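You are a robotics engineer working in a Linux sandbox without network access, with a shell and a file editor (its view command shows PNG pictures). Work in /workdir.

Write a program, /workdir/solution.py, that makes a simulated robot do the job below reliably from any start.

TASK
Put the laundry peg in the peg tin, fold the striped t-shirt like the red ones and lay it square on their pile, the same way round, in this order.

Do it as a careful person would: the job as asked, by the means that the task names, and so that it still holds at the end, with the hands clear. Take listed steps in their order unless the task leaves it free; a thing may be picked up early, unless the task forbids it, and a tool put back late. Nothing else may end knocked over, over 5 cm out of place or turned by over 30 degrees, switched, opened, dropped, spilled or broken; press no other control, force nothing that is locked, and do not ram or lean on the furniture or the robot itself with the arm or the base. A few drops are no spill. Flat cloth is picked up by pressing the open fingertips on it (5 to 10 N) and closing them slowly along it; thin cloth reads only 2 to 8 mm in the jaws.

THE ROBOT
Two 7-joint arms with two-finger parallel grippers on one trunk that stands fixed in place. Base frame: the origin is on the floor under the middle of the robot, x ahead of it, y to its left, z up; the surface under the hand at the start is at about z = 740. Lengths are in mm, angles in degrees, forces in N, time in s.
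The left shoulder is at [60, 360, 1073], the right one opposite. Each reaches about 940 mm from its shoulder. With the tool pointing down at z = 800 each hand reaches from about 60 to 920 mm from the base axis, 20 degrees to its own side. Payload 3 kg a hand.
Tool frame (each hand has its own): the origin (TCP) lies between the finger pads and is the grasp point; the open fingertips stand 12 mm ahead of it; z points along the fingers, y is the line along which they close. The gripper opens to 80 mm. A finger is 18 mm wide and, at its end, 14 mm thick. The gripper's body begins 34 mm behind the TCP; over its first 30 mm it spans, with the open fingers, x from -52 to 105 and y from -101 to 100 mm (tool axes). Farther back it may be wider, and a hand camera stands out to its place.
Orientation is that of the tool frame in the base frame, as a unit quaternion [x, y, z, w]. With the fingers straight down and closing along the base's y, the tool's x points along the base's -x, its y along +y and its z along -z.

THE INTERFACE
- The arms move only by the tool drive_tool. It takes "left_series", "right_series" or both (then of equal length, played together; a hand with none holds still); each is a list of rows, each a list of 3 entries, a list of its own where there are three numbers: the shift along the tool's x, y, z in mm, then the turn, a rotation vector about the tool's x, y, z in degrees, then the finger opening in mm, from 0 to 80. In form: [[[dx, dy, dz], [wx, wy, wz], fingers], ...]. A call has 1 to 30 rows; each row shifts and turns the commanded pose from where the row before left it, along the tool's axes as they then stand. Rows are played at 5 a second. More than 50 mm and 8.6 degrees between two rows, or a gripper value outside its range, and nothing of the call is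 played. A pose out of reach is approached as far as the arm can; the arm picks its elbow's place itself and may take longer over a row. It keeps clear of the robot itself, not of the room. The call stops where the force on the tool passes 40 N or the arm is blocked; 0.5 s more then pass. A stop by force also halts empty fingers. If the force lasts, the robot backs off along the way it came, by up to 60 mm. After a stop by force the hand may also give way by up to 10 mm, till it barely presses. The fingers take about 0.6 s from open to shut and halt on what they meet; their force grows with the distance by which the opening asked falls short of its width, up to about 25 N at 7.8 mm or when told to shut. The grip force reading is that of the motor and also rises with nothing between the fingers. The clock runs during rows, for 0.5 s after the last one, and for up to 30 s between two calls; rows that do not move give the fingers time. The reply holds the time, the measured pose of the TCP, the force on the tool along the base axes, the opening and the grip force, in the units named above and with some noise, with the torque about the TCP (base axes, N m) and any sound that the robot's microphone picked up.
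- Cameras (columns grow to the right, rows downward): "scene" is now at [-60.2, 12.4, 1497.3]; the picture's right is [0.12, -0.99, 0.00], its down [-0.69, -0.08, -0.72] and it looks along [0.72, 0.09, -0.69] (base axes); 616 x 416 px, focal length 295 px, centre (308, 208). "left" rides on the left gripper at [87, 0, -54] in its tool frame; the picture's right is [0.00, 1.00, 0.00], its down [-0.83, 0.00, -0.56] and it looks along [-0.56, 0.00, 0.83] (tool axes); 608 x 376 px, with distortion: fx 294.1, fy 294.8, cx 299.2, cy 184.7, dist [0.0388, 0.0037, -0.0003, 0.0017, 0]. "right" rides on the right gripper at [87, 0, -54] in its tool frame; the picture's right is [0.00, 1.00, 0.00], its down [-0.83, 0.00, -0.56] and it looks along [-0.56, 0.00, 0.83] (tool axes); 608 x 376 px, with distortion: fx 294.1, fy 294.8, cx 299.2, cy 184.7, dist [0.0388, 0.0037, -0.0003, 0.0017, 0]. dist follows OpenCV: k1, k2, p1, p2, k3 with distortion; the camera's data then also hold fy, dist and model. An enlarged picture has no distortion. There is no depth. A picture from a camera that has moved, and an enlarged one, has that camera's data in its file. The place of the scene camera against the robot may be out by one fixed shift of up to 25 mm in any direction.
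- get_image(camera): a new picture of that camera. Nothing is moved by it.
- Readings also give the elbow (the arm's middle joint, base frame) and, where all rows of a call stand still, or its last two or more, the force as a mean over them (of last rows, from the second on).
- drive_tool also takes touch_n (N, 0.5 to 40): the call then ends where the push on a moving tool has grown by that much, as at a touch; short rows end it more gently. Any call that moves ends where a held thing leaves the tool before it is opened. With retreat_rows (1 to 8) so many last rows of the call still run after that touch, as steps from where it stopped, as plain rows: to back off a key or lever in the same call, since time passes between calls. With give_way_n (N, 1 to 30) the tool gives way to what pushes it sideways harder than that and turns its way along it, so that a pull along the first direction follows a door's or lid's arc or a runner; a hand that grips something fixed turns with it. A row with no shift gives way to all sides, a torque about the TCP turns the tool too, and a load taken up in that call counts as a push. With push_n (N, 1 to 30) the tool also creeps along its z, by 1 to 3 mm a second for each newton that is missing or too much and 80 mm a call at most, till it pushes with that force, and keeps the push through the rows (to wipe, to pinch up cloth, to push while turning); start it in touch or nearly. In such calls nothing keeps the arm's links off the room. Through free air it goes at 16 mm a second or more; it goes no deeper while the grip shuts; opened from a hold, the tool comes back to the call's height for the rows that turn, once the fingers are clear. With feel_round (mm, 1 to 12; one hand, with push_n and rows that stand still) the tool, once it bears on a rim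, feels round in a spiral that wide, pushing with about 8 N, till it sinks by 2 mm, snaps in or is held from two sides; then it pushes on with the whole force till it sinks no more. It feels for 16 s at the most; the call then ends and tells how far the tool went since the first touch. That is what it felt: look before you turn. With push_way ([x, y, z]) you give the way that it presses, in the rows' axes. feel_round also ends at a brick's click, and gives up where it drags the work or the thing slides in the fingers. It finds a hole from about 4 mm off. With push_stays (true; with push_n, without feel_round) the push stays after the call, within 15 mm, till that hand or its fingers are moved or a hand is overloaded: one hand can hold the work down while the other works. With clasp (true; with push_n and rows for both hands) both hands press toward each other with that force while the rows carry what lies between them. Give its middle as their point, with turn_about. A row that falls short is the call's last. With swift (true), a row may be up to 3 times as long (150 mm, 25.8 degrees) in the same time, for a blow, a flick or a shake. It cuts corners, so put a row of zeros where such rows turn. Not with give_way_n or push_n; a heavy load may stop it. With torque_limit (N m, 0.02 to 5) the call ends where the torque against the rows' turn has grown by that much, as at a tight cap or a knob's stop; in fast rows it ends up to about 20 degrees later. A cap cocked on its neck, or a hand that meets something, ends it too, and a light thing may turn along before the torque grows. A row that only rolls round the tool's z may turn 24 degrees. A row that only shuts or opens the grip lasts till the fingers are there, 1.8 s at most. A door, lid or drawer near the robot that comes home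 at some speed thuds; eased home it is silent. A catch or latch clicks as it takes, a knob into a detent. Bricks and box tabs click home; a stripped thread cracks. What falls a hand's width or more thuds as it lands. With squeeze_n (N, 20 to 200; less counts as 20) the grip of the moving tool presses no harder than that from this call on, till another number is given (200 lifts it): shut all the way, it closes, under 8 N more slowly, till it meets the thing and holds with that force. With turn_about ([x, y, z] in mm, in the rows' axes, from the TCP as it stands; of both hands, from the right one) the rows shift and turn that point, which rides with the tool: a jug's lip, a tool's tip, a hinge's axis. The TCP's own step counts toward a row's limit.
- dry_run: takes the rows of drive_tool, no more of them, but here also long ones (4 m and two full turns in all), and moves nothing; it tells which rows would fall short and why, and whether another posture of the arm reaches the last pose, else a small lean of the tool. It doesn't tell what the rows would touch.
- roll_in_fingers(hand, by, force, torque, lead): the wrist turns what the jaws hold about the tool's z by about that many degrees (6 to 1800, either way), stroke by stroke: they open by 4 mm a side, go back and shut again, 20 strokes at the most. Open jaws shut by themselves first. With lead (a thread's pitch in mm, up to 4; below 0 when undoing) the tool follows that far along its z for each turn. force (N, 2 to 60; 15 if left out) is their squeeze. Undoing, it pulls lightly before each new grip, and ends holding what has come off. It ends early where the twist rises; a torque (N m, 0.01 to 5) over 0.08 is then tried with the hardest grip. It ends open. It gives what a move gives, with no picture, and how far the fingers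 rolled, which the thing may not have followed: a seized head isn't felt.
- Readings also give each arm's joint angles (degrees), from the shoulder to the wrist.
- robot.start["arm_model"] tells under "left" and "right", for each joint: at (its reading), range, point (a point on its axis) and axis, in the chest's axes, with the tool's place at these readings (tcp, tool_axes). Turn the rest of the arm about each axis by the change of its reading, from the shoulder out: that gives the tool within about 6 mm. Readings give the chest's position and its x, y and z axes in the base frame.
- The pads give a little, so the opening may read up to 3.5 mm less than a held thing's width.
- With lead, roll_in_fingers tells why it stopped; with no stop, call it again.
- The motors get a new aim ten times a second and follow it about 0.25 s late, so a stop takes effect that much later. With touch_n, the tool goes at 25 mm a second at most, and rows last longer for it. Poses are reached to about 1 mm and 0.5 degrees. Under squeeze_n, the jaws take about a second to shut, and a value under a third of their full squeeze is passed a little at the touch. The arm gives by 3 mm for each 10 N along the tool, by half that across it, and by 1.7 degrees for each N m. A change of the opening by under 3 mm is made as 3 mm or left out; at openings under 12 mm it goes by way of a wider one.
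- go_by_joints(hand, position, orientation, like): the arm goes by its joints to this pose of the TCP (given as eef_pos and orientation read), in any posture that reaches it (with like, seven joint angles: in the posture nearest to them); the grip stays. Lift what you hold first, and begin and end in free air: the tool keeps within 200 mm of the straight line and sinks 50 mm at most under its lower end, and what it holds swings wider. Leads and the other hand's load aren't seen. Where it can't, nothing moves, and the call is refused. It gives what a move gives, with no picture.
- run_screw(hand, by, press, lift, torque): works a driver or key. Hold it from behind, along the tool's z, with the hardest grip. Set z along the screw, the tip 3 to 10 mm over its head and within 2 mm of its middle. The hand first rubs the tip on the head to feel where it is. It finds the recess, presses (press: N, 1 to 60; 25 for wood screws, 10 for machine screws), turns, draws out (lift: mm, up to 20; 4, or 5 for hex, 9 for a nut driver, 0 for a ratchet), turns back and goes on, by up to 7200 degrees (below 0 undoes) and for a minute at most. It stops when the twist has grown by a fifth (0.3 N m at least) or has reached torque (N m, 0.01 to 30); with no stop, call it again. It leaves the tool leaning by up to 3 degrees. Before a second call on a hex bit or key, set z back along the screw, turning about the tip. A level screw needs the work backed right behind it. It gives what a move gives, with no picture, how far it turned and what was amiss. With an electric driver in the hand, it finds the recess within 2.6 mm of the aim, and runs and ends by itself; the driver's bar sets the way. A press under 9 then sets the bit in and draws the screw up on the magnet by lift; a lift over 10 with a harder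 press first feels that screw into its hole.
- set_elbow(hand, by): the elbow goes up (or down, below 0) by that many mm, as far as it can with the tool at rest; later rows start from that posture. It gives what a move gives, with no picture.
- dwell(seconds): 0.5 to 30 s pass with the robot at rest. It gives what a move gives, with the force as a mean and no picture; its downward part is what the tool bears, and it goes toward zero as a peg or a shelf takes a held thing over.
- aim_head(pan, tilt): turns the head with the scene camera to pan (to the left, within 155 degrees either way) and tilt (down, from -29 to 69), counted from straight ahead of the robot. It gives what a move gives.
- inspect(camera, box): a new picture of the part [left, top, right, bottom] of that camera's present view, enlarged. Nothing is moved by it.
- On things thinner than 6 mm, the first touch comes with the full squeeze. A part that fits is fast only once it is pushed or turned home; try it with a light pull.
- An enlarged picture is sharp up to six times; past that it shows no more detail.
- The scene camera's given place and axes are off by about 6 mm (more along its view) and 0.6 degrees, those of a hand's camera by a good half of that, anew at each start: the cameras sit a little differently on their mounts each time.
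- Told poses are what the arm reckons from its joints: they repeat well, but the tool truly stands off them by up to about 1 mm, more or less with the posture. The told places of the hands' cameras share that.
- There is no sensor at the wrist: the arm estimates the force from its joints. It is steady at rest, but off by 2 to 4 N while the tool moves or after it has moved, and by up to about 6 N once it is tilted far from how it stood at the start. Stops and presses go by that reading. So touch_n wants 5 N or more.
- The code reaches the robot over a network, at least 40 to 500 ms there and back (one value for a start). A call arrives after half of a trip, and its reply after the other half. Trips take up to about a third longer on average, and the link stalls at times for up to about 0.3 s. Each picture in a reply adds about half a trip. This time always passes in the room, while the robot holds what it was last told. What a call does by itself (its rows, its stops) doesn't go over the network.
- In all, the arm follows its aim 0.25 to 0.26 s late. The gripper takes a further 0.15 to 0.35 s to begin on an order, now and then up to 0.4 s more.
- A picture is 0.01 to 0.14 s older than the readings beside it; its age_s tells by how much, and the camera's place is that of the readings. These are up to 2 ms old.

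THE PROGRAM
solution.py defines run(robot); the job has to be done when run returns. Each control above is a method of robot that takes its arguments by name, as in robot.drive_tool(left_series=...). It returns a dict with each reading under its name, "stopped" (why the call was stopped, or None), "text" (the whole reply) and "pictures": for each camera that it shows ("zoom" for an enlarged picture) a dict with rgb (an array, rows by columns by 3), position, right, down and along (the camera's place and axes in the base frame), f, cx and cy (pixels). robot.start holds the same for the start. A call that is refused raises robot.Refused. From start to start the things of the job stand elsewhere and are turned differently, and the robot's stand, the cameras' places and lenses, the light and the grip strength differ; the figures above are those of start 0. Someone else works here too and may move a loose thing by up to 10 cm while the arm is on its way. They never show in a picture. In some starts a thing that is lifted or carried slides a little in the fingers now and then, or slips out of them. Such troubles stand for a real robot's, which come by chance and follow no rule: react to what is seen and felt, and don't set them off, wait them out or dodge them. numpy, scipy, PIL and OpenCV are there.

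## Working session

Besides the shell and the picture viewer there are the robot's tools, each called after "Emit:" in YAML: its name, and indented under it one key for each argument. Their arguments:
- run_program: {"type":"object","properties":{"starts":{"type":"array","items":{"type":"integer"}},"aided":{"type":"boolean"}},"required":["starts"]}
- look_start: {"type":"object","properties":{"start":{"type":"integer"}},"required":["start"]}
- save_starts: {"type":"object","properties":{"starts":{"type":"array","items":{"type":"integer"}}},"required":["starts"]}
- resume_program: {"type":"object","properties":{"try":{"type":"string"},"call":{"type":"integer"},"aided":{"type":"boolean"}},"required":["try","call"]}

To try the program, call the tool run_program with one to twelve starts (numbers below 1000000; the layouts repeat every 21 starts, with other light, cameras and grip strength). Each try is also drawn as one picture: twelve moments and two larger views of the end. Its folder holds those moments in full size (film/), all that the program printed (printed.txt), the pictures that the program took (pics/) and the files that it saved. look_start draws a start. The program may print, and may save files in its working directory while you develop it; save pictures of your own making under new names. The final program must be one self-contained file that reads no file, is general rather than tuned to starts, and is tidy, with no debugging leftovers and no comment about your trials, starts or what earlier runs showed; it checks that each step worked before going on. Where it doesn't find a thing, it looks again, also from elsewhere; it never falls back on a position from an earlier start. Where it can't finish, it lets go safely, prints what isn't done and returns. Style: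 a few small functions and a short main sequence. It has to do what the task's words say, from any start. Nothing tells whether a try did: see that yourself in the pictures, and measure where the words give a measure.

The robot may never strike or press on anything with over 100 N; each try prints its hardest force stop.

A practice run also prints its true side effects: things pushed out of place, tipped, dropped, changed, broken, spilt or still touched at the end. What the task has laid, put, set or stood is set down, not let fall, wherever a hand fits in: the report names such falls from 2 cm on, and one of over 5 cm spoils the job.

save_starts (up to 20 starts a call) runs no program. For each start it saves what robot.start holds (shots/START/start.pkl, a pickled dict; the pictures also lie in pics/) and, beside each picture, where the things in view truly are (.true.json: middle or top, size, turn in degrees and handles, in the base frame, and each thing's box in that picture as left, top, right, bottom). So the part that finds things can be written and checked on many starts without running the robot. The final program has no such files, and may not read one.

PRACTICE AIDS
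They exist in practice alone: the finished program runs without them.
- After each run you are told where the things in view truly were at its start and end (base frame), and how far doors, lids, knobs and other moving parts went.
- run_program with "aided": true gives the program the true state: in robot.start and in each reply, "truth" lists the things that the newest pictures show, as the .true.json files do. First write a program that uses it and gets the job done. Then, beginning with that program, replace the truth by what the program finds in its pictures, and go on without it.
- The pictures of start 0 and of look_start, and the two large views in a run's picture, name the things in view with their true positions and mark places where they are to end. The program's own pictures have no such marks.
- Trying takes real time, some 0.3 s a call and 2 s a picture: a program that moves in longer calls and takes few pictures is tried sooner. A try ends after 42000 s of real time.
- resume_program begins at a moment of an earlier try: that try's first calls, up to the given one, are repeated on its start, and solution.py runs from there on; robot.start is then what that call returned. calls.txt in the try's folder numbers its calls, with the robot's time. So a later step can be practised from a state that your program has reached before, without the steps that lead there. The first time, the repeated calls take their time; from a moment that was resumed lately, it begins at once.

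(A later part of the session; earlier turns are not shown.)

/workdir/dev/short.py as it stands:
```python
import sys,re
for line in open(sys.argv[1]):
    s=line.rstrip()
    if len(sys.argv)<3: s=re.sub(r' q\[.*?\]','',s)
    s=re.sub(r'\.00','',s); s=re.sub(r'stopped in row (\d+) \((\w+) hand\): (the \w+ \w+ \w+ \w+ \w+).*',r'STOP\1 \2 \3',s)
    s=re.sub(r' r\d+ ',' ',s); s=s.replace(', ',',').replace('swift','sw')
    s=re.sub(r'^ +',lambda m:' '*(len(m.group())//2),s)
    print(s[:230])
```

```bash
cd /workdir; python3 dev/story.py runs/019_* | cut -c1-150 | head -330
```

```text
===== runs/019_start21
  #22/36 pinch_corner .
  #29/57 take_far_corner left
  #38/87 v11 447 0.11 [[227,352],[-218,298]] d334 F 4.0/4 4.1/5
  #38/87 regrip keep  left 
  #48/119 v13 559 0.38 [[221,346],[-166,-6]] d278 b 3.8/4 2.5/3
  #48/119 regrip keep  right 
  #58/150 v15 332 0.31 [[159,316],[148,-6]] d390 F 3.2/2 2.5/3
  #58/150 LAY False
  #68/172 pinched 2.0/20
  #70/177 v17 324 0.15 [[211,306],[166,-6]] d446 b 2.0/20 3.1/20
  #70/177 LAY True
  #79/197 !!!! pinch_far_side it slipped out of the fingers 0.0/2 2.5/21
  #80/199 take_far_corner right
  #89/233 v20 506 0.21 [[108,375],[-166,20]] d250 b 3.2/3 2.3/20
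  #91/235 take_far_corner right
  #100/268 v22 496 0.20 [[67,405],[-166,0]] d278 b 4.1/5 2.3/20
  #100/268 regrip keep  right 
  #110/293 v24 317 0.26 [[98,359],[-228,348]] d432 b 4.0/20 2.3/20
  #110/293 regrip keep  right 
  #120/324 v26 435 0.39 [[165,93],[-128,400]] d306 b 3.2/4 2.3/20
  #120/324 regrip keep  left 
===== runs/019_start22
  #47/66 pinch_corner .
  #53/76 take_far_corner right
  #62/107 v17 425 0.39 [[253,310],[-140,221]] d278 F 4.8/11 2.4/44
  #62/107 regrip keep  left 
  #72/137 v19 366 0.23 [[178,378],[154,12]] d376 F 4.7/10 4.6/10
  #72/137 LAY False
  #81/156 !!!! pinch_far_side it slipped out of the fingers 0.0/32 2.3/44
  #82/157 take_far_corner right
  #90/179 v22 479 0.25 [[6,421],[-166,8]] d320 b 1.9/44 2.2/44
  #90/179 regrip keep  right 
  #100/210 v24 549 0.34 [[205,341],[-166,-6]] d278 b 4.1/11 2.2/44
  #100/210 regrip keep  right 
  #109/230 v26 392 0.24 [[169,335],[148,-6]] d404 b 1.9/44 2.2/44
  #109/230 LAY False
  #118/251 !!!! pinch_far_side it slipped out of the fingers 0.0/6 2.0/44
  #119/252 take_far_corner right
  #128/280 v29 515 0.31 [[79,423],[-166,30]] d278 b 1.9/44 2.0/44
  #128/280 regrip keep  right 
  #137/298 v31 288 0.23 [[131,0],[-166,12]] d432 b 2.9/44 2.0/44
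  #137/298 regrip keep  left 
  #147/329 v33 512 0.25 [[149,-6],[-222,324]] d306 b 2.9/44 3.8/12
  #147/329 regrip keep  left 
===== runs/019_start23
  #48/84 pinch_corner .
  #54/95 take_far_corner right
  #62/116 v17 415 0.31 [[247,328],[-146,183]] d264 b 4.5/25 1.9/25
  #62/116 regrip keep  left 
  #72/148 v19 352 0.31 [[205,365],[130,12]] d432 F 4.5/25 4.2/4
  #72/148 LAY False
  #82/171 pinched 3.8/25
  #84/177 v21 360 0.17 [[199,365],[149,18]] d418 b 1.9/20 3.8/25
  #84/177 LAY True
  #93/197 pinched 2.2/20 2.2/14
  #95/204 v23 377 0.20 [[227,352],[160,6]] d404 F 2.2/20 2.2/13
  #95/204 LAY False
  #105/231 pinched 1.3/25 3.8/4
  #107/238 v25 377 0.19 [[205,359],[155,-6]] d432 b 1.3/25 2.6/25
  #107/238 LAY True
  #117/266 pinched 2.9/5
  #119/273 v27 367 0.18 [[199,365],[149,6]] d446 F 2.2/17 2.6/4
  #119/273 LAY True
  #128/294 pinched 2.2/16 3.8/23
  #130/300 v29 352 0.15 [[197,327],[149,0]] d446 b 2.2/16 3.8/23
  #130/300 LAY True
  #140/321 pinched 2.2/25
  #142/328 v31 368 0.19 [[227,352],[160,12]] d432 F 2.2/25 3.5/24
  #142/328 LAY False
===== runs/019_start24
  #22/28 pinch_corner .
  #28/36 take_far_corner right
  #36/59 v11 435 0.35 [[235,288],[-159,114]] d250 b 4.3/5 1.6/30
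  #36/59 regrip keep  left 
  #45/77 v13 449 0.30 [[119,366],[-147,89]] d250 b 4.3/5 2.5/30
  #45/77 regrip keep  left 
  #54/98 v15 380 0.29 [[235,346],[119,-6]] d446 F 4.0/5 3.7/5
  #54/98 LAY False
  #63/118 pinched 1.9/13 3.7/22
  #65/124 v17 372 0.20 [[193,359],[118,-6]] d446 b 1.9/13 3.7/22
  #65/124 LAY True
  #74/142 pinched 1.2/1 2.5/30
  #75/145 !!!! hang_taut it slipped out of the fingers 0.9/0 2.5/30
  #76/147 take_far_corner right
  #84/171 v20 496 0.22 [[137,390],[-160,20]] d250 b 4.0/4 2.5/30
  #86/173 take_far_corner right
  #94/198 v22 521 0.34 [[205,359],[-148,-6]] d278 b 4.7/3 2.5/30
  #94/198 regrip keep  right 
  #103/219 !!!! hang_taut it slipped out of the fingers 0.0/24 2.5/31
  #104/221 take_far_corner right
  #112/245 v25 529 0.38 [[199,359],[-142,-6]] d264 b 1.9/30 2.5/30
  #112/245 regrip keep  right 
  #121/268 v27 403 0.30 [[166,348],[93,-6]] d376 F 2.2/11 2.5/30
  #121/268 LAY False
  #130/287 pinched 2.2/11 2.5/30
  #132/294 v29 382 0.21 [[221,334],[160,-6]] d446 b 1.9/12 2.5/30
  #132/294 LAY True
  #141/313 pinched 2.5/30 3.1/13
  #143/319 v31 380 0.22 [[209,346],[130,-6]] d446 F 2.5/30 3.1/13
  #143/319 LAY True
  #152/338 pinched 2.2/30 2.2/18
===== runs/019_start25
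  #36/50 pinch_corner .
  #42/59 take_far_corner right
  #50/79 v14 437 0.32 [[253,316],[-147,139]] d250 b 2.4/26 2.1/26
  #50/79 regrip keep  right 
  #59/98 v16 373 0.65 [[143,290],[-141,152]] d306 b 2.2/26 2.1/26
  #61/101 take_far_corner right
  #70/131 v18 443 0.33 [[253,340],[-147,157]] d250 b 4.0/6 1.9/26
  #70/131 regrip keep  left 
  #79/150 v20 392 0.24 [[241,346],[143,6]] d404 F 4.0/6 4.0/26
  #79/150 LAY False
  #89/172 pinched 1.9/26
  #91/177 v22 373 0.16 [[184,378],[149,0]] d446 b 1.9/26 2.5/26
  #91/177 LAY True
  #100/194 pinched 1.8/22 3.1/26
  #102/199 v24 374 0.16 [[205,365],[155,-6]] d432 F 1.8/21 3.1/26
  #102/199 LAY True
  #111/217 !!!! pinch_far_side it slipped out of the fingers 0.0/5 2.2/26
  #112/220 take_far_corner right
  #121/250 !!!! hang_taut stopped in row 7 (left hand): the held thing left the too 0.0/20 2.2/26
  #122/252 take_far_corner right
  #131/280 v28 477 0.20 [[160,372],[-160,32]] d278 b 4.3/8 2.2/26
  #133/282 take_far_corner right
  #141/301 v30 490 0.31 [[187,353],[-148,27]] d264 b 4.3/26 2.2/26
  #141/301 regrip keep  right 
  #151/327 v32 369 0.21 [[203,352],[125,0]] d446 b 3.8/26 2.2/25
  #151/327 LAY False
===== runs/019_start28
  #36/46 pinch_corner .
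  #42/54 !!!! pinch_corner it slipped out of the fingers 0.0/34
  #43/57 pinch_corner .
  #48/65 take_far_corner right
  #56/89 v15 364 0.31 [[172,372],[-98,157]] d264 b 4.7/8 1.9/44
  #56/89 regrip keep  left 
  #65/108 v17 396 0.35 [[104,365],[166,30]] d320 F 4.7/8 3.4/44
  #65/108 LAY False
  #74/124 pinched 1.9/29 2.2/44
  #76/129 v19 316 0.16 [[190,296],[136,-6]] d432 b 1.6/29 2.2/44
  #76/129 LAY True
  #85/147 pinched 2.5/18 2.2/44
  #87/153 v21 385 0.21 [[199,359],[143,6]] d432 F 2.5/18 2.2/44
  #87/153 LAY True
  #96/170 pinched 2.5/21 2.2/44
  #98/175 v23 371 0.18 [[166,372],[118,6]] d446 b 2.2/22 2.2/44
  #98/175 LAY True
  #107/194 !!!! pinch_far_side it slipped out of the fingers 4.7/0 2.2/44
  #108/200 take_far_corner right
  #116/221 v26 517 0.33 [[66,414],[-130,12]] d250 b 2.2/44 2.2/44
  #116/221 regrip keep  right 
  #125/242 v28 302 0.30 [[131,6],[-160,39]] d418 b 2.5/44 2.2/44
  #125/242 regrip keep  left 
  #134/265 v30 509 0.20 [[155,6],[-193,341]] d278 b 2.5/45 4.7/7
  #134/265 regrip keep  left 
  #143/282 v32 364 0.19 [[119,-6],[175,341]] d390 F 2.5/44 1.9/44
  #143/282 LAY False
  #152/300 pinched 2.2/44 1.9/17
  #154/305 v34 384 0.17 [[166,6],[215,346]] d432 b 2.2/44 1.9/17
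  #154/305 LAY True
  #163/322 pinched 1.9/44 2.2/15
  #165/327 v36 366 0.20 [[160,30],[205,353]] d446 F 1.9/44 2.2/14
  #165/327 LAY True
===== runs/019_start30
  #35/46 pinch_corner .
  #42/61 take_far_corner right
  #50/80 v14 374 0.28 [[223,273],[-141,170]] d250 F 4.8/37 2.5/37
  #50/80 regrip keep  left 
  #57/92 !!!! regrip it slipped out of the fingers 0.0/26
  #58/93 take_far_corner left
  #67/121 v17 470 0.76 [[187,329],[-147,102]] d152 b 4.8/37 3.0/37
  #69/124 take_far_corner right
  #78/154 v19 510 0.61 [[217,346],[-147,101]] d152 b 4.5/7 3.0/37
  #80/156 take_far_corner right
  #89/185 v21 520 0.28 [[178,366],[-166,8]] d264 b 4.0/13 3.0/37
  #91/188 take_far_corner left
  #100/218 v23 520 0.29 [[178,372],[-166,2]] d278 b 4.0/12 3.5/7
  #100/218 regrip keep  right 
  #109/234 v25 381 0.16 [[178,378],[154,0]] d418 b 2.0/37 3.5/6
  #109/234 LAY False
  #118/252 pinched 2.0/38 3.2/36
  #120/258 v27 368 0.15 [[221,352],[154,0]] d432 F 2.0/37 3.2/37
  #120/258 LAY True
  #129/275 pinched 2.8/38 2.0/37
  #131/281 v29 359 0.14 [[187,365],[160,6]] d446 b 2.8/37 2.0/37
  #131/281 LAY True
  #140/298 pinched 2.2/21 2.0/36
  #142/303 v31 374 0.20 [[205,365],[160,0]] d446 F 2.0/21 2.0/37
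  #142/303 LAY True
  #151/321 pinched 2.0/19 2.0/37
  #153/326 fold_in_half 88.89
  #154/328 v33 outline_of ([633.7,-11.7],422,208,90)
  #161/345 lay_on_pile False
  #162/348 v34 outline_of ([636.1,76.3],242,216,90)
  #164/350 v35 find_pile ([757.9,-487.3],223.02,181.32,20.70)
  #174/374 v36 outline_of ([787.4,-463.8],284.26,203.65,45)
  #174/374 v36 overhang 92.84
  #178/381 !!!! draw_corner it slipped out of the fingers 0.0/29
  #178/381 !!!! lay_on_pile it slipped out of the fingers 0.0/29
  #178/381 let_go .
  #180/384 pinch_corner .
===== runs/019_start31
  #22/38 pinch_corner .
  #28/50 take_far_corner right
  #37/82 v11 324 0.24 [[119,6],[-164,177]] d362 F 3.6/5 1.5/28
  #37/82 regrip keep  left 
  #47/112 v13 474 0.27 [[131,-6],[-204,330]] d306 F 2.9/3 4.8/18
  #47/112 regrip keep  left 
  #57/145 !!!! hang_taut stopped in row 6 (left hand): the held thing left the too 0.0/22 4.2/7
  #58/147 take_far_corner right
  #67/176 v16 531 0.34 [[137,12],[-234,348]] d292 b 3.4/28 4.0/7
  #67/176 regrip keep  left 
  #74/193 !!!! regrip it slipped out of the fingers 0.0/23
  #75/195 take_far_corner left
  #84/224 v19 483 0.47 [[137,0],[-237,305]] d334 b 3.4/28 3.6/28
  #86/227 take_far_corner left
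  #95/262 v21 523 0.30 [[125,0],[-255,335]] d320 b 3.4/28 4.2/8
  #95/262 regrip keep  left 
  #105/292 v23 359 0.24 [[118,18],[184,366]] d432 F 3.4/28 2.3/28
  #105/292 LAY False
  #114/314 !!!! pinch_far_side it slipped out of the fingers 2.3/28 0.0/21
  #115/316 take_far_corner left
  #123/339 v26 462 0.36 [[154,62],[-170,386]] d306 b 2.1/28 2.1/28
  #125/342 take_far_corner right
===== runs/019_start32
  #36/46 pinch_corner .
  #42/56 take_far_corner right
  #50/79 v14 360 0.38 [[126,361],[-98,145]] d250 b 4.7/3 2.3/18
  #50/79 regrip keep  left 
  #54/87 !!!! regrip the striped t-shirt is not in view 79.6/0
  #54/87 let_go .
  #59/95 pinch_corner .
  #64/108 take_far_corner right
  #65/109 !!!! take_far_corner stopped in row 4 (right hand): the held thing left  79.7/0 0.0/11
  #66/111 pinch_corner .
  #71/123 take_far_corner right
  #79/144 v19 348 0.42 [[86,156],[-169,297]] d180 b 4.8/28 4.0/27
  #79/144 regrip keep  right 
  #88/161 v21 310 0.49 [[18,67],[28,371]] d250 b 2.1/28 4.0/27
  #90/163 take_far_corner left
  #98/185 v23 536 0.26 [[149,-6],[-236,338]] d306 b 1.8/28 3.2/28
  #98/185 regrip keep  left 
  #107/202 v25 402 0.36 [[136,-6],[96,399]] d362 b 1.8/28 2.2/28
  #107/202 regrip keep  left 
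  #116/225 v27 500 0.27 [[154,55],[-134,388]] d236 b 1.8/28 4.2/5
  #118/227 take_far_corner left
  #126/252 v29 517 0.31 [[154,30],[-122,400]] d236 F 1.8/28 3.8/5
  #128/253 take_far_corner left
  #136/275 v31 516 0.32 [[160,0],[-122,364]] d236 b 1.8/28 3.6/28
  #136/275 regrip keep  left 
  #145/296 v33 405 0.34 [[143,-6],[102,399]] d362 F 1.8/28 2.2/28
  #145/296 regrip keep  left 
  #154/316 v35 508 0.26 [[160,43],[-134,386]] d236 b 1.8/28 3.3/28
  #156/318 take_far_corner left
  #164/339 v37 517 0.38 [[166,0],[-87,372]] d208 b 1.8/28 4.3/28
  #164/339 regrip keep  left 
===== runs/019_start34
  #36/49 pinch_corner .
  #42/57 take_far_corner left
  #51/85 v14 393 0.34 [[162,379],[-218,276]] d362 b 2.4/37 4.7/10
  #51/85 regrip keep  left 
  #60/104 v16 548 0.32 [[215,334],[-166,2]] d264 b 2.4/37 1.9/37
  #60/104 regrip keep  right 
  #70/127 v18 374 0.29 [[179,327],[154,12]] d376 F 2.2/36 1.9/37
  #70/127 LAY False
  #79/145 pinched 2.3/16 2.2/37
  #81/151 v20 388 0.20 [[209,352],[160,-6]] d446 b 2.2/15 2.2/37
  #81/151 LAY True
  #90/168 pinched 2.0/37 2.2/35
  #92/174 v22 369 0.23 [[181,359],[142,-6]] d446 F 2.0/37 2.2/35
  #92/174 LAY True
  #101/191 pinched 2.4/14 2.5/37
  #103/196 v24 361 0.19 [[221,322],[166,6]] d446 b 2.4/14 2.5/37
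  #103/196 LAY True
  #112/213 pinched 1.9/35 2.5/37
  #114/219 v26 383 0.17 [[184,360],[166,-6]] d446 F 1.9/35 2.4/37
  #114/219 LAY True
  #123/238 pinched 2.5/19 2.2/37
  #125/243 v28 370 0.20 [[203,340],[160,12]] d432 b 2.4/19 2.2/37
  #125/243 LAY True
  #134/260 pinched 2.2/37 2.5/37
  #136/266 v30 381 0.17 [[193,353],[166,-6]] d432 F 2.2/37 2.5/37
  #136/266 LAY True
  #146/290 pinched 3.4/5
  #148/295 v32 360 0.17 [[187,329],[166,0]] d446 b 2.2/37 2.3/37
  #148/295 LAY True
  #157/313 pinched 3.2/18 2.2/37
  #159/318 v34 369 0.18 [[203,321],[166,-6]] d446 F 2.8/37 2.2/37
  #159/318 LAY True
  #168/337 pinched 2.2/37 2.9/37
  #168/337 let_go .
  #170/341 pinch_corner .
===== runs/019_start36
  #36/53 pinch_corner .
  #42/63 take_far_corner right
  #50/86 v14 503 0.29 [[218,303],[-255,335]] d306 b 4.2/6 1.2/38
  #50/86 regrip keep  right 
  #59/108 v16 390 0.30 [[149,-6],[227,352]] d418 F 1.8/39 1.2/39
  #59/108 LAY False
  #61/112 !!!! lay_across stopped in row 15 (right hand): the held thing left the  1.8/39 0.0/30
  #62/114 take_far_corner left
  #70/140 v18 517 0.28 [[160,0],[-128,388]] d250 b 1.8/39 3.9/7
  #70/140 regrip keep  left 
  #79/158 v20 387 0.20 [[166,6],[156,391]] d404 b 1.8/39 2.1/39
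  #79/158 LAY False
  #88/176 !!!! pinch_far_side it slipped out of the fingers 2.1/39 0.0/5
  #89/178 take_far_corner left
  #97/200 v23 521 0.24 [[166,24],[-105,384]] d236 b 2.1/39 3.0/39
  #97/200 regrip keep  left 
  #106/222 v25 324 0.19 [[166,0],[-166,0]] d432 F 2.1/39 3.3/5
  #106/222 regrip keep  right 
  #115/248 v27 534 0.32 [[167,321],[-166,-6]] d250 b 4.2/9 2.4/39
  #115/248 regrip keep  right 
  #124/270 v29 391 0.21 [[143,384],[143,-6]] d418 b 4.5/8 2.4/39
  #124/270 LAY False
  #133/289 pinched 2.1/16 2.1/39
  #135/294 v31 375 0.16 [[205,365],[154,0]] d432 F 2.1/16 2.1/39
  #135/294 LAY True
  #144/313 pinched 2.1/39 2.4/39
  #146/318 fold_in_half 87.89
  #147/320 v33 outline_of ([631.1,14.0],419.41,195.64,89.67)
  #152/331 !!!! pinch_right_end it slipped out of the fingers 0.6/39 0.0/30
  #152/331 !!!! fold_in_half it slipped out of the fingers 0.6/39 0.0/30
  #152/331 let_go .
  #154/336 pinch_corner .
  #159/345 take_far_corner right
  #167/369 v36 463 0.30 [[166,18],[-107,347]] d250 b 4.5/9 3.6/39
  #169/371 take_far_corner left
===== runs/019_start37
  #22/34 pinch_corner .
```

```bash
cd /workdir; cat dev/e10.py; for d in runs/020_start{0,1,2,3}; do echo == $d; cat $d/printed.txt | cut -c1-260; done
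```

```text
import os
LIMIT = 200
RESHUT = False
_N = int(os.getcwd().split('start')[-1].split('_')[0]) if 'start' in os.getcwd() else 0

def reds():
    return [(np.round(t['centre'][:2]).astype(int).tolist(), int(wrap(t['yaw'] + 90, 180))) for t in _S['truth'] if 'red' in t['name']]
def cloth():
    return [(t['centre'], t['neck'], t['own_corners']) for t in _S['truth'] if 'striped' in t['name']]

def slide_pile(arms, pile, to, top=PILE_TOP, force=14, step=14):
    hand, yaw = 'right', wrap(pile.angle, 180)
    start = on_table(hand, pile.centre, yaw)
    end = on_table(hand, to.centre, yaw + wrap(to.angle - pile.angle))
    arms.travel({hand: [raised(start, top - TABLE + z, 80) for z in (100, 30, 4)]})
    for _ in range(4):
        arms.move({hand: [arms.now(hand)] * 5}, push_n=force)
        if arms.readings[hand + '_contact_force'][2] > 0.5 * force:
            break
    arms.move({hand: raised(end, arms.now(hand).place[2] - end.place[2])}, step=step, push_n=force)
    rise(arms, [hand])

def push_pile(arms, pile, side, distance, turn, up0):
    def aim(share, back, up=0):
        centre = pile.centre + share * distance * way(pile.angle + side + share * turn / 2)
        toward = pile.angle + side + share * turn
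        spot = centre - (FOLDED[int(side != 0)] / 2 + 9 + back) * way(toward)
        return Aim(np.append(spot, TABLE + TIPS + up0 + up), upright(toward), 80)
    arms.travel({'right': [aim(0, 25, 120), aim(0, 25, 25)]})
    arms.move({'right': [aim(0, 20)] + [aim(share, 0) for share in np.linspace(0, 1, 4)]}, step=16)
    arms.travel({'right': [aim(1, 20), aim(1, 25, 120)]})
    return pile._replace(centre=pile.centre + distance * way(pile.angle + side + turn / 2), angle=pile.angle + turn)

def push_pile_to(arms, pile, to, up0):
    turn, share = wrap(to.angle - pile.angle), 0.5
    for _ in range(6):
        ways = way(pile.angle + np.array([share * turn / 2 - 90, (1 + share) * turn / 2]))
        across, ahead = np.linalg.solve(ways, to.centre - pile.centre)
        share = abs(across) / (abs(across) + max(ahead, 0) + 1)
    if across > 12:
        pile = push_pile(arms, pile, -90, across, share * turn, up0)
    if ahead > 12:
        push_pile(arms, pile, 0, ahead, (1 - share) * turn, up0)

def dev_run(robot):
    arms = Arms(robot)
    table = Table(arms)
    home = find_pile(arms, table, table.pile)
    print('home', np.round(np.hstack(home)), reds())
    near = Box(np.array([636.0, -240.0]), *FOLDED, 10)
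    if _N in (0, 1, 9, 10, 14, 15, 16):
        force = {0: 12, 1: 16, 9: 22, 10: 12, 14: 16, 15: 22, 16: 28}[_N]
        hand, tip = pinch_corner(arms, table)
        if hand == 'left':
            arms.carry({hand: [in_air(hand, p, -60) for p in (np.append(tip, 900), [620, 0, 900], [600, -20, 790])]})
            rise(arms, [hand])
            hand, tip = pinch_corner(arms, table)
        arms.carry({hand: [in_air(hand, p, 30) for p in (np.append(tip, 900), [680, -50, 1300], np.append(home.centre + [20, 50], 1300))]}, step=70)
        arms.carry({hand: [in_air(hand, np.append(home.centre + d, z), 30) for d, z in (([20, 50], 1290), ([-40, -50], 1130), ([40, 40], 990), ([-60, -30], 840))]})
        rise(arms, [hand])
        look_at_pile(arms, table, home, PILE_TOP)
        print('covered', reds(), cloth())
        slide_pile(arms, home, near, PILE_TOP + 25, force)
        look_at_pile(arms, table, near, PILE_TOP)
        print(force, 'near', near.centre - home.centre, reds(), cloth())
        slide_pile(arms, near, home, PILE_TOP + 25, force)
        look_at_pile(arms, table, home, PILE_TOP)
        print(force, 'back', reds(), cloth())
    else:
        for force, up0 in ((16, 14), (22, 8)):
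            slide_pile(arms, find_pile(arms, table, home), near, force=force)
            pile = find_pile(arms, table, near)
            print(force, 'near', np.round(np.hstack(pile)), reds())
            push_pile_to(arms, pile, home, up0)
            find_pile(arms, table, home)
            print('  back', up0, reds())
    park(arms)
== runs/020_start0
home [ 753. -342.  223.  181.   27.] [([763, -341], 26), ([760, -341], 23)]
^^
  File "solution.py", line 1206, in g
    try: r = fn(*a, **k)
             ~~^^^^^^^^^
  File "solution.py", line 678, in pinch_corner
    arms.pinch({hand: on_table(hand, tip, 30 if hand == 'right' else -60)}, 36, height=65 if on_pile else 20)
    ~~~~~~~~~~^^^^^^^^^^^^^^^^^^^^^^^^^^^^^^^^^^^^^^^^^^^^^^^^^^^^^^^^^^^^^^^^^^^^^^^^^^^^^^^^^^^^^^^^^^^^^^^
  File "solution.py", line 474, in pinch
    self.carry(paths, push_n=7)
    ~~~~~~~~~~^^^^^^^^^^^^^^^^^
  File "solution.py", line 465, in carry
    raise Slip('it slipped out of the fingers')
<run_path>.Slip: it slipped out of the fingers

sim time 36.7
== runs/020_start1
home [ 823. -435.  223.  180.   12.] [([835, -435], 12), ([834, -426], 10)]
covered [([835, -435], 12), ([834, -426], 10)] [([827.0, -446.0, 811.0], [759.0, -465.0, 803.0], [[792.0, -424.0, 819.0], [784.0, -486.0, 783.0], [862.0, -394.0, 783.0], [782.0, -444.0, 814.0]])]
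16 near [-187.31542969  194.75582886] [([835, -435], 12), ([834, -426], 10)] [([706.0, -313.0, 769.0], [648.0, -339.0, 743.0], [[670.0, -254.0, 747.0], [699.0, -399.0, 760.0], [794.0, -342.0, 747.0], [643.0, -264.0, 742.0]])]
16 back [([1002, -542], 38), ([992, -542], 34)] [([872.0, -476.0, 771.0], [810.0, -491.0, 755.0], [[847.0, -430.0, 745.0], [848.0, -554.0, 743.0], [925.0, -472.0, 750.0], [823.0, -450.0, 741.0]])]
sim time 57.8
== runs/020_start2
home [ 770. -423.  218.  176.   16.] [([773, -421], 16), ([771, -413], 13)]
16 near [ 637. -244.  214.  177.    8.] [([640, -244], 9), ([641, -237], 7)]

    ~~~~~~~~~^^^^^^^^^^^^^^^^^^^^^^^^^^^^^^^^^^^^^^^^^^^^^^^
  File "solution.py", line 1114, in push_pile
    arms.move({'right': [aim(0, 20)] + [aim(share, 0) for share in np.linspace(0, 1, 4)]}, step=16)
    ~~~~~~~~~^^^^^^^^^^^^^^^^^^^^^^^^^^^^^^^^^^^^^^^^^^^^^^^^^^^^^^^^^^^^^^^^^^^^^^^^^^^^^^^^^^^^^^
  File "solution.py", line 454, in move
    raise (Slip if 'held thing left' in stopped else Trouble)(stopped)
<run_path>.Trouble: stopped in row 9 (right hand): the force on the tool passed its limit at 40 N (the readings are from after the stop); the commanded pose is now the measured one

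sim time 30.1
== runs/020_start3
home [ 857. -390.  221.  179.  -28.] [([869, -389], -28), ([868, -380], -31)]
16 near [ 634. -240.  218.  178.    8.] [([646, -236], 8), ([646, -228], 5)]

    ~~~~~~~~~^^^^^^^^^^^^^^^^^^^^^^^^^^^^^^^^^^^^^^^^^^^^^^^
  File "solution.py", line 1114, in push_pile
    arms.move({'right': [aim(0, 20)] + [aim(share, 0) for share in np.linspace(0, 1, 4)]}, step=16)
    ~~~~~~~~~^^^^^^^^^^^^^^^^^^^^^^^^^^^^^^^^^^^^^^^^^^^^^^^^^^^^^^^^^^^^^^^^^^^^^^^^^^^^^^^^^^^^^^
  File "solution.py", line 454, in move
    raise (Slip if 'held thing left' in stopped else Trouble)(stopped)
<run_path>.Trouble: stopped in row 9 (right hand): the force on the tool passed its limit at 40 N (the readings are from after the stop); the commanded pose is now the measured one

sim time 32.1
```

```bash
cd /workdir; python3 dev/short.py runs/021_start108/log.txt | grep -v truth | sed -n '/draw_pile_near/,$p' | cut -c1-200 | head -120
```

```text
> draw_pile_near . . [639.6,-240.0]
 > find_pile . .
  #26 t34.0 sw L[470,450,1019] F[1,-2,0] w79.9 g0 R[789,-363,1086] F[1,-1,2] w79.9 g0
   view v09_find_pile
  < find_box ([868.3,-391.9],226.59,182.40,-27.60)
  < collar_heading -27.60
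 < find_pile ([871.1,-393.4],229,189,-27.60)
 #28 t36.2 sw R[871,-394,798] F[0,-2,0] w79.9 g0
 #29 t37.9 push_n R[873,-394,790] F[-6,0,13] w79.9 g0
 #30 t42.5 push_n R[644,-246,788] F[8,-4,16] w79.9 g0
 #31 t44.0 R[640,-245,888] F[1,1,1] w79.9 g0
 SHORT right 10 1 [644.1,-245.7,897.6]
 > find_pile . .
  #32 t45.4 sw L[470,450,1020] F[0,-1,0] w79.9 g0 R[629,-241,1070] F[1,-1,2] w79.9 g0
   view v10_find_pile
  < find_box ([636.0,-248.5],223,183.13,5.95)
 < find_pile ([641.0,-248.0],229,189,5.95)
> carry_to_pile . [..] ([629.6,100.3],229,189,90) ([641.0,-248.0],229,189,5.95) True
 > pinch_right_end . [..] ([629.6,100.3],229,189,90) right 26 19
  #34 t47.6 sw L[380,520,1100] F[0,0,1] w79.9 g0 R[380,-519,1099] F[1,-2,0] w79.9 g0
  #35 t49.5 hand position orientation like
  #36 t51.8 sw L[555,122,883] F[-2,-1,-1] w79.9 g0 R[705,-140,882] F[1,0,1] w79.9 g0
  #37 t53.2 L[555,-8,817] F[-1,-1,1] w0.0 g31 R[706,-8,817] F[1,0,2] w0.0 g32
 < pinch_right_end {r:[704.6,12.3],l:[554.6,12.3]}
 #38 t54.6 L[555,42,852] F[0,-1,-2] w0.0 g31 R[704,41,852] F[1,-1,1] w0.0 g32
 #39 t56.0 L[559,69,948] F[-2,0,-1] w0.0 g32 R[700,15,947] F[1,0,1] w0.0 g32
 #40 t58.5 L[615,6,1022] F[-3,0,-1] w0.0 g32 R[718,-102,1022] F[1,0,1] w0.0 g32
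 #41 t61.9 L[768,-161,1019] F[-2,0,0] w0.0 g31 R[783,-309,1018] F[0,0,0] w0.0 g32
 #42 t63.1 L[735,-163,972] F[-3,-1,0] w0.0 g32 R[751,-312,972] F[1,0,0] w0.0 g32
 #43 t64.8 L[642,-171,888] F[-1,0,-1] w0.0 g32 R[657,-322,888] F[1,0,1] w0.0 g32
 #44 t66.8 L[577,-180,830] F[-1,-2,0] w0.0 g31 R[592,-327,830] F[0,0,0] w0.0 g32
 #45 t68.8 L[541,-183,813] F[-2,0,1] w0.0 g31 R[556,-334,812] F[-1,0,0] w0.0 g32
 #46 t71.2 L[511,-186,924] F[-2,0,-1] w19.9 g0 R[526,-335,924] F[1,-2,2] w19.9 g0
 #47 t72.5 sw L[512,-57,983] F[-2,-1,0] w19.9 g0 R[526,-466,982] F[0,0,1] w19.9 g0
 #48 t74.9 sw L[383,521,1102] F[0,-2,1] w79.9 g0 R[380,-520,1100] F[1,0,1] w79.9 g0
 #49 t80.3 hand position orientation like
> push_pile_home . . False
 > push_pile . ([641.0,-248.0],229,189,5.95) -90 83.60 -8.74
  #50 t84.5 sw R[627,-114,785] F[0,-1,1] w79.9 g0
  #51 t85.5 R[627,-113,755] F[2,-1,1] w79.9 g0
  #52 t87.8 R[648,-226,755] F[2,0,1] w79.9 g0
  #53 t91.1 sw R[652,-190,906] F[1,0,1] w79.9 g0
 < push_pile ([643.3,-331.5],229,189,-2.80)
 > push_pile . ([643.3,-331.5],229,189,-2.80) 0 236.10 -24.80
  #54 t93.9 sw R[486,-323,785] F[1,0,1] w79.9 g0
  #55 t95.0 R[489,-325,756] F[0,-1,1] w79.9 g0
  #56 t97.5 R[595,-316,755] F[1,0,1] w79.9 g0 STOP10 right the force on the tool passed
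  #57 t99.8 sw R[554,-310,906] F[0,-1,1] w79.9 g0
 < push_pile ([713.6,-339.6],229,189,-10.24)
 > find_pile . . False
  #58 t101.4 sw L[470,450,1020] F[0,-3,0] w79.9 g0 R[703,-340,1070] F[0,0,0] w79.9 g0
   view v11_find_pile
  < find_box ([719.4,-348.9],222.52,182.33,-7.13)
 < find_pile ([724.6,-349.6],229,189,-7.13)
 > push_pile . ([724.6,-349.6],229,189,-7.13) 0 153.39 -20.17
  #60 t104.2 sw R[569,-331,785] F[0,-1,0] w79.9 g0
  #61 t105.3 R[571,-330,756] F[1,-1,1] w79.9 g0
  #62 t108.8 R[759,-337,757] F[1,0,2] w79.9 g0
  #63 t111.3 sw R[727,-322,906] F[1,0,0] w79.9 g0
 < push_pile ([871.1,-394.9],229,189,-27.29)
 > find_pile . . False
  #64 t113.0 sw L[470,450,1020] F[1,0,2] w79.9 g0 R[780,-394,1086] F[0,-1,0] w79.9 g0
   view v12_find_pile
  < find_box ([872.8,-396.4],222.99,182.88,-25.51)
 < find_pile ([877.3,-398.5],229,189,-25.51)
> draw_pile_near . . [639.6,-240.0]
 #66 t115.2 sw R[877,-398,798] F[1,0,1] w79.9 g0
 #67 t116.8 push_n R[880,-398,791] F[-3,1,12] w79.9 g0
 #68 t121.7 push_n R[645,-243,788] F[7,-4,14] w79.9 g0
 #69 t123.3 R[642,-243,890] F[2,1,1] w79.9 g0
 SHORT right 9 1 [645.4,-243.1,897.6]
 > find_pile . .
  #70 t124.6 sw L[470,451,1020] F[-1,-2,2] w79.9 g0 R[629,-239,1070] F[2,0,0] w79.9 g0
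   view v13_find_pile
  < find_box ([634.6,-248.1],220.29,182.58,7.13)
 < find_pile ([640.9,-247.3],229,189,7.13)
> carry_to_pile . [..] ([629.6,100.3],229,189,90) ([640.9,-247.3],229,189,7.13) False
 > pinch_right_end . [..] ([629.6,100.3],229,189,90) left 26 19
  #72 t126.7 sw L[380,519,1100] F[-2,-1,2] w79.9 g0 R[381,-522,1099] F[1,0,1] w79.9 g0
  #73 t128.9 sw L[703,121,883] F[-1,-2,1] w79.9 g0 R[555,-138,883] F[0,0,0] w79.9 g0
  #74 t130.9 L[705,-9,816] F[-2,-3,0] w0.0 g30 R[556,-9,816] F[0,0,0] w0.0 g32
 < pinch_right_end {l:[704.6,12.3],r:[554.6,12.3]}
 #75 t132.2 L[704,42,853] F[-1,-2,3] w0.0 g31 R[554,43,852] F[0,-1,1] w0.0 g32
 #76 t133.8 L[698,73,947] F[-1,-1,1] w0.0 g30 R[562,11,948] F[0,0,1] w0.0 g32
 #77 t135.8 L[711,12,1022] F[0,-1,0] w0.0 g30 R[622,-108,1022] F[0,1,1] w0.0 g32
 #78 t139.1 L[765,-155,1020] F[-1,0,0] w0.0 g30 R[784,-303,1020] F[0,0,1] w0.0 g32
 #79 t140.4 L[733,-160,970] F[-2,0,0] w0.0 g31 R[752,-310,972] F[1,0,0] w0.0 g32
 #80 t143.0 L[641,-173,888] F[-2,-1,1] w0.0 g30 R[660,-321,886] F[0,0,2] w0.0 g32
 #81 t144.4 L[574,-180,830] F[-2,-1,-1] w0.0 g30 R[593,-329,830] F[0,0,0] w0.0 g31
 #82 t145.7 L[541,-183,812] F[-1,-1,0] w0.0 g30 R[559,-333,813] F[0,1,1] w0.0 g32
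 #83 t148.2 L[511,-189,924] F[-2,-2,0] w19.9 g0 R[528,-336,924] F[0,0,0] w19.9 g0
 #84 t149.6 sw L[510,-59,985] F[-1,0,0] w19.9 g0 R[529,-467,983] F[0,0,0] w19.9 g0
 #85 t152.5 sw L[377,519,1101] F[0,-3,0] w79.7 g0 R[380,-520,1100] F[2,0,1] w79.9 g0
 #86 t155.5 hand position orientation like
 #87 t160.9 hand position orientation like
> push_pile_home . . False
 > push_pile . ([640.9,-247.3],229,189,7.13) -90 85.99 -9.29
  #88 t165.8 sw R[623,-110,788] F[2,0,0] w79.9 g0
  #89 t166.8 R[624,-114,755] F[2,-1,2] w79.9 g0
  #90 t169.1 R[649,-227,756] F[2,0,2] w79.9 g0
  #91 t172.4 sw R[650,-191,904] F[1,0,1] w79.9 g0
 < push_pile ([644.6,-333.2],229,189,-2.17)
 > push_pile . ([644.6,-333.2],229,189,-2.17) 0 234.33 -25.43
  #92 t175.0 sw R[488,-328,786] F[0,-1,0] w79.9 g0
  #93 t176.1 R[491,-327,756] F[0,0,1] w79.9 g0
  #94 t178.1 R[562,-322,755] F[0,-1,1] w79.9 g0 STOP7 right the force on the tool passed
  #95 t180.5 sw R[531,-316,906] F[2,0,1] w79.9 g0
 < push_pile ([691.4,-337.1],229,189,-7.25)
 > find_pile . . False
  #96 t182.7 sw L[469,450,1020] F[-2,-3,0] w79.7 g0 R[680,-338,1070] F[2,1,1] w79.9 g0
   view v14_find_pile
  < find_box ([688.2,-344.3],220.69,181.65,-3.58)
 < find_pile ([694.4,-344.7],229,189,-3.58)
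 > push_pile . ([694.4,-344.7],229,189,-3.58) 0 183.51 -23.93
  #98 t185.5 sw R[538,-334,786] F[0,-1,0] w79.9 g0
  #99 t186.6 R[540,-335,755] F[1,0,0] w79.9 g0
  #100 t190.5 R[759,-337,757] F[2,0,0] w79.9 g0
  #101 t192.9 sw R[727,-320,906] F[0,-2,0] w79.9 g0
 < push_pile ([871.2,-393.8],229,189,-27.51)
 > find_pile . . False
```

```bash
cd /workdir; for d in runs/021_* runs/020_start{2,3,8,17,20}; do echo == $d; python3 dev/short.py $d/log.txt q | grep -B2 -E "STOP" | grep -E "^ *#" | cut -c1-150; done | head -150
```

```text
== runs/021_start106
   #35 t51.3 L[726,248,800] F[-3,-1,-1] w12.2 g27 q[9,43,0,97,-1,40,10]
   #36 t54.0 touch_n L[725,249,762] F[0,1,1] w12.2 g27 q[9,48,0,95,0,37,10] STOP1 left the force on the tool changed
== runs/021_start108
  #54 t93.9 sw R[486,-323,785] F[1,0,1] w79.9 g0 q[31,25,-32,155,-36,-18,43]
  #55 t95.0 R[489,-325,756] F[0,-1,1] w79.9 g0 q[30,32,-30,153,-34,-23,43]
  #56 t97.5 R[595,-316,755] F[1,0,1] w79.9 g0 q[15,34,-14,134,-34,-6,49] STOP10 right the force on the tool passed
  #92 t175.0 sw R[488,-328,786] F[0,-1,0] w79.9 g0 q[25,23,-25,156,-29,-17,34]
  #93 t176.1 R[491,-327,756] F[0,0,1] w79.9 g0 q[26,31,-25,153,-26,-22,34]
  #94 t178.1 R[562,-322,755] F[0,-1,1] w79.9 g0 q[17,33,-16,141,-27,-12,38] STOP7 right the force on the tool passed
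== runs/021_start110
  #17 t27.1 R[620,-114,797] F[1,2,-1] w12.2 g39 q[29,35,-5,113,5,32,80]
  #18 t29.9 touch_n R[620,-114,757] F[1,2,-1] w12.2 g39 q[28,40,-4,111,6,29,79] STOP1 right the force on the tool changed
   #35 t57.1 L[773,200,801] F[0,-1,0] w12.2 g39 q[14,52,-2,80,2,48,11]
   #36 t60.0 touch_n L[772,201,762] F[-2,0,0] w12.2 g39 q[14,57,-2,78,2,45,11] STOP1 left the force on the tool changed
  #96 t202.0 sw R[526,-300,785] F[0,3,0] w79.9 g0 q[14,24,-11,150,-20,-13,20]
  #97 t204.0 R[528,-299,756] F[-1,1,0] w79.9 g0 q[16,30,-12,148,-19,-16,20]
  #98 t206.4 R[617,-284,754] F[-1,2,-1] w79.9 g0 q[14,36,-8,131,-14,-4,26] STOP8 right the force on the tool passed
== runs/021_start111
   #34 t49.2 L[770,399,801] F[0,-1,0] w12.6 g23 q[-25,53,28,85,-30,49,13]
   #35 t51.8 touch_n L[768,399,761] F[1,-1,1] w12.6 g23 q[-24,57,26,83,-31,46,13] STOP1 left the force on the tool changed
  #68 t112.6 sw R[524,-333,785] F[0,0,0] w80.1 g0 q[14,24,-12,151,-10,-13,18]
  #69 t113.6 R[525,-333,755] F[-5,-2,2] w79.8 g0 q[14,30,-11,149,-10,-16,19]
  #70 t114.8 R[536,-332,760] F[-1,-1,3] w79.8 g0 q[10,29,-8,147,-13,-13,18] STOP3 right the force on the tool passed
  #74 t121.2 sw R[531,-341,785] F[-2,-1,-2] w80.1 g0 q[10,24,-6,150,0,-12,8]
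  #75 t122.2 R[529,-341,755] F[-10,-1,3] w79.5 g0 q[7,30,-4,148,-1,-16,8]
  #76 t123.3 R[530,-341,753] F[-6,0,1] w79.8 g0 q[5,30,-3,148,-3,-14,7] STOP3 right the force on the tool passed
  #80 t129.6 sw R[533,-348,786] F[-1,-1,1] w80.1 g0 q[5,24,-1,150,9,-12,-3]
  #81 t130.6 R[531,-347,755] F[-14,-1,4] w80.1 g0 q[1,30,2,148,7,-15,-3]
  #82 t131.7 R[531,-347,751] F[-4,-1,0] w79.5 g0 q[1,30,2,147,6,-13,-3] STOP3 right the force on the tool passed
== runs/021_start113
   #35 t46.4 L[725,147,801] F[-2,0,-1] w12.0 g35 q[19,47,-2,90,2,43,16]
   #36 t48.9 touch_n L[725,147,762] F[0,0,1] w12.0 g35 q[19,51,-2,88,2,41,16] STOP1 left the force on the tool changed
  #99 t181.1 sw R[618,-691,786] F[-1,-1,1] w80.1 g0 q[-47,41,16,109,15,25,-82]
  #100 t182.3 R[616,-689,756] F[1,0,3] w80.1 g0 q[-47,45,15,107,15,23,-82] STOP2 right the force on the tool passed
== runs/021_start115
   #32 t44.6 L[722,299,801] F[1,-1,0] w12.2 g40 q[-7,42,13,100,-14,39,14]
   #33 t47.4 touch_n L[720,300,760] F[1,-2,0] w12.2 g40 q[-6,47,12,98,-15,36,15] STOP1 left the force on the tool changed
  #65 t120.7 sw R[507,-412,786] F[-1,0,2] w80.0 g0 q[-34,28,37,147,61,-16,-70]
  #66 t121.8 R[510,-413,756] F[0,-1,1] w80.0 g0 q[-39,37,40,145,54,-23,-68]
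  #67 t123.2 R[538,-412,755] F[-1,-1,1] w80.0 g0 q[-30,35,32,139,60,-17,-71] STOP4 right the force on the tool passed
  #71 t130.8 sw R[513,-420,786] F[0,0,2] w80.0 g0 q[-34,28,35,146,60,-14,-71]
  #72 t131.9 R[515,-419,756] F[0,-1,2] w80.0 g0 q[-39,36,38,144,54,-21,-70]
  #73 t134.2 R[600,-407,755] F[0,0,0] w80.0 g0 q[-4,35,7,129,60,-4,-62] STOP8 right the force on the tool passed
== runs/021_start117
   #39 t60.1 L[746,158,800] F[0,0,0] w12.0 g23 q[25,50,-11,84,12,47,12]
   #40 t62.5 touch_n L[746,157,775] F[0,2,1] w12.0 g23 q[25,53,-10,83,12,45,12] STOP1 left the force on the tool changed
   #80 t143.6 sw L[470,335,1020] F[1,0,0] w79.7 g0 q[-15,-21,18,148,8,53,-48]
   #81 t146.1 sw R[683,-144,788] F[0,0,2] w36.2 g0 q[-5,46,26,99,-29,41,6] STOP7 right the force on the tool passed
   #108 t194.4 sw L[471,333,1020] F[2,2,-2] w79.7 g0 q[-18,-22,21,148,10,52,-48]
   #109 t196.9 sw R[676,-148,787] F[-1,1,2] w35.8 g0 q[-5,45,26,101,-28,40,6] STOP7 right the force on the tool passed
== runs/021_start119
   #21 t29.7 L[716,347,801] F[2,0,0] w12.3 g31 q[-11,41,13,101,-14,39,10]
   #22 t31.2 touch_n L[716,347,790] F[1,0,0] w12.4 g31 q[-11,43,13,101,-14,38,10] STOP1 left the force on the tool changed
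  #54 t101.9 sw R[505,-398,786] F[0,-2,-2] w80.0 g0 q[-32,27,37,148,58,-17,-66]
  #55 t103.1 R[506,-397,755] F[1,-2,2] w80.0 g0 q[-36,36,38,146,52,-23,-64]
  #56 t104.7 R[537,-396,755] F[-1,-2,3] w80.0 g0 q[-27,35,31,140,57,-18,-66] STOP4 right the force on the tool passed
  #60 t111.9 sw R[510,-405,785] F[3,-2,-2] w80.0 g0 q[-35,28,38,147,58,-17,-68]
  #61 t113.1 R[511,-404,756] F[2,-4,1] w80.0 g0 q[-36,35,38,145,54,-21,-67]
  #62 t114.5 R[534,-403,755] F[0,-3,0] w80.0 g0 q[-28,34,31,141,57,-17,-68] STOP3 right the force on the tool passed
  #66 t121.5 sw R[509,-406,786] F[2,-1,-1] w80.0 g0 q[-32,26,33,150,47,-15,-57]
  #67 t122.7 R[511,-404,755] F[3,-1,0] w80.0 g0 q[-32,33,32,147,44,-19,-57]
  #68 t124.9 R[578,-394,755] F[1,-3,0] w80.0 g0 q[-10,34,14,135,51,-8,-55] STOP7 right the force on the tool passed
== runs/021_start122
   #35 t44.3 L[718,250,800] F[1,-1,-1] w12.2 g33 q[16,42,-7,99,8,39,5]
   #36 t45.7 touch_n L[717,250,790] F[1,0,-1] w12.2 g33 q[16,43,-7,98,8,39,5] STOP1 left the force on the tool changed
  #67 t106.1 sw R[491,-413,787] F[0,-1,2] w80.1 g0 q[8,22,-19,156,-20,-16,25]
  #68 t107.1 R[495,-413,756] F[0,1,1] w80.1 g0 q[6,29,-15,153,-15,-21,21]
  #69 t108.4 R[524,-419,754] F[0,0,1] w80.1 g0 q[3,30,-13,148,-16,-17,22] STOP4 right the force on the tool passed
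  #105 t187.7 sw R[488,-414,788] F[-1,-2,3] w80.1 g0 q[10,22,-20,156,-22,-16,25]
  #106 t188.7 R[484,-417,758] F[-20,2,15] w80.1 g0 q[10,29,-20,155,-19,-22,26]
  #107 t189.6 R[482,-416,758] F[-11,5,4] w79.8 g0 q[13,29,-21,155,-17,-20,26] STOP2 right the force on the tool passed
== runs/021_start123
== runs/021_start124
 #93 t183.8 sw R[719,-272,798] F[1,2,0] w79.9 g0 q[15,42,-8,99,8,39,-1]
 #94 t185.4 push_n R[719,-271,791] F[1,0,2] w79.9 g0 q[15,43,-8,99,9,38,-1] STOP4 right the force on the tool passed
== runs/021_start125
  #54 t97.7 sw R[477,-429,784] F[0,0,1] w80.0 g0 q[-5,22,-4,159,-3,-19,5]
  #55 t98.9 R[479,-428,757] F[0,-1,1] w80.0 g0 q[-3,28,-7,156,-7,-22,9]
  #56 t100.8 R[544,-435,755] F[0,0,1] w80.0 g0 q[-3,31,-6,145,-5,-14,11] STOP6 right the force on the tool passed
  #60 t108.0 sw R[512,-438,786] F[0,-1,1] w80.0 g0 q[-12,23,4,152,9,-13,-7]
  #61 t109.2 R[515,-439,756] F[0,0,1] w80.0 g0 q[-12,29,4,150,9,-17,-7]
  #62 t110.7 R[543,-442,755] F[0,0,0] w80.0 g0 q[-10,31,3,145,10,-13,-7] STOP4 right the force on the tool passed
  #66 t117.8 sw R[514,-442,784] F[0,0,2] w80.0 g0 q[-12,24,4,152,10,-14,-9]
  #67 t119.0 R[516,-442,756] F[1,-1,2] w80.0 g0 q[-14,29,6,150,8,-17,-9]
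  #68 t120.3 R[533,-446,755] F[0,0,1] w80.0 g0 q[-13,30,4,146,9,-15,-8] STOP3 right the force on the tool passed
== runs/020_start2
#17 t25.4 sw R[648,-323,886] F[0,1,0] w80.0 g0 q[3,22,1,119,-1,40,80]
#18 t27.8 sw R[532,-484,791] F[0,1,1] w80.0 g0 q[-20,22,4,138,-6,19,-24]
#19 t30.1 R[609,-467,768] F[-1,2,-2] w80.0 g0 q[-18,33,7,123,-7,25,-22] STOP9 right the force on the tool passed
== runs/020_start3
#17 t27.3 sw R[643,-202,886] F[1,0,-2] w80.0 g0 q[18,24,-3,116,2,41,106]
#18 t29.8 sw R[491,-328,791] F[0,-1,1] w80.0 g0 q[2,17,2,149,-3,14,8]
#19 t32.1 R[562,-320,771] F[-1,-2,3] w79.8 g0 q[2,27,2,135,0,18,11] STOP9 right the force on the tool passed
== runs/020_start8
== runs/020_start17
== runs/020_start20
#17 t26.7 sw R[656,-340,886] F[1,0,-1] w80.0 g0 q[7,23,-6,117,3,40,100]
#18 t29.1 sw R[486,-440,790] F[-1,-1,0] w80.0 g0 q[-9,17,-1,149,1,14,-1]
#19 t31.3 R[548,-444,769] F[1,-2,0] w80.0 g0 q[-10,27,0,136,2,17,2] STOP8 right the force on the tool passed
```

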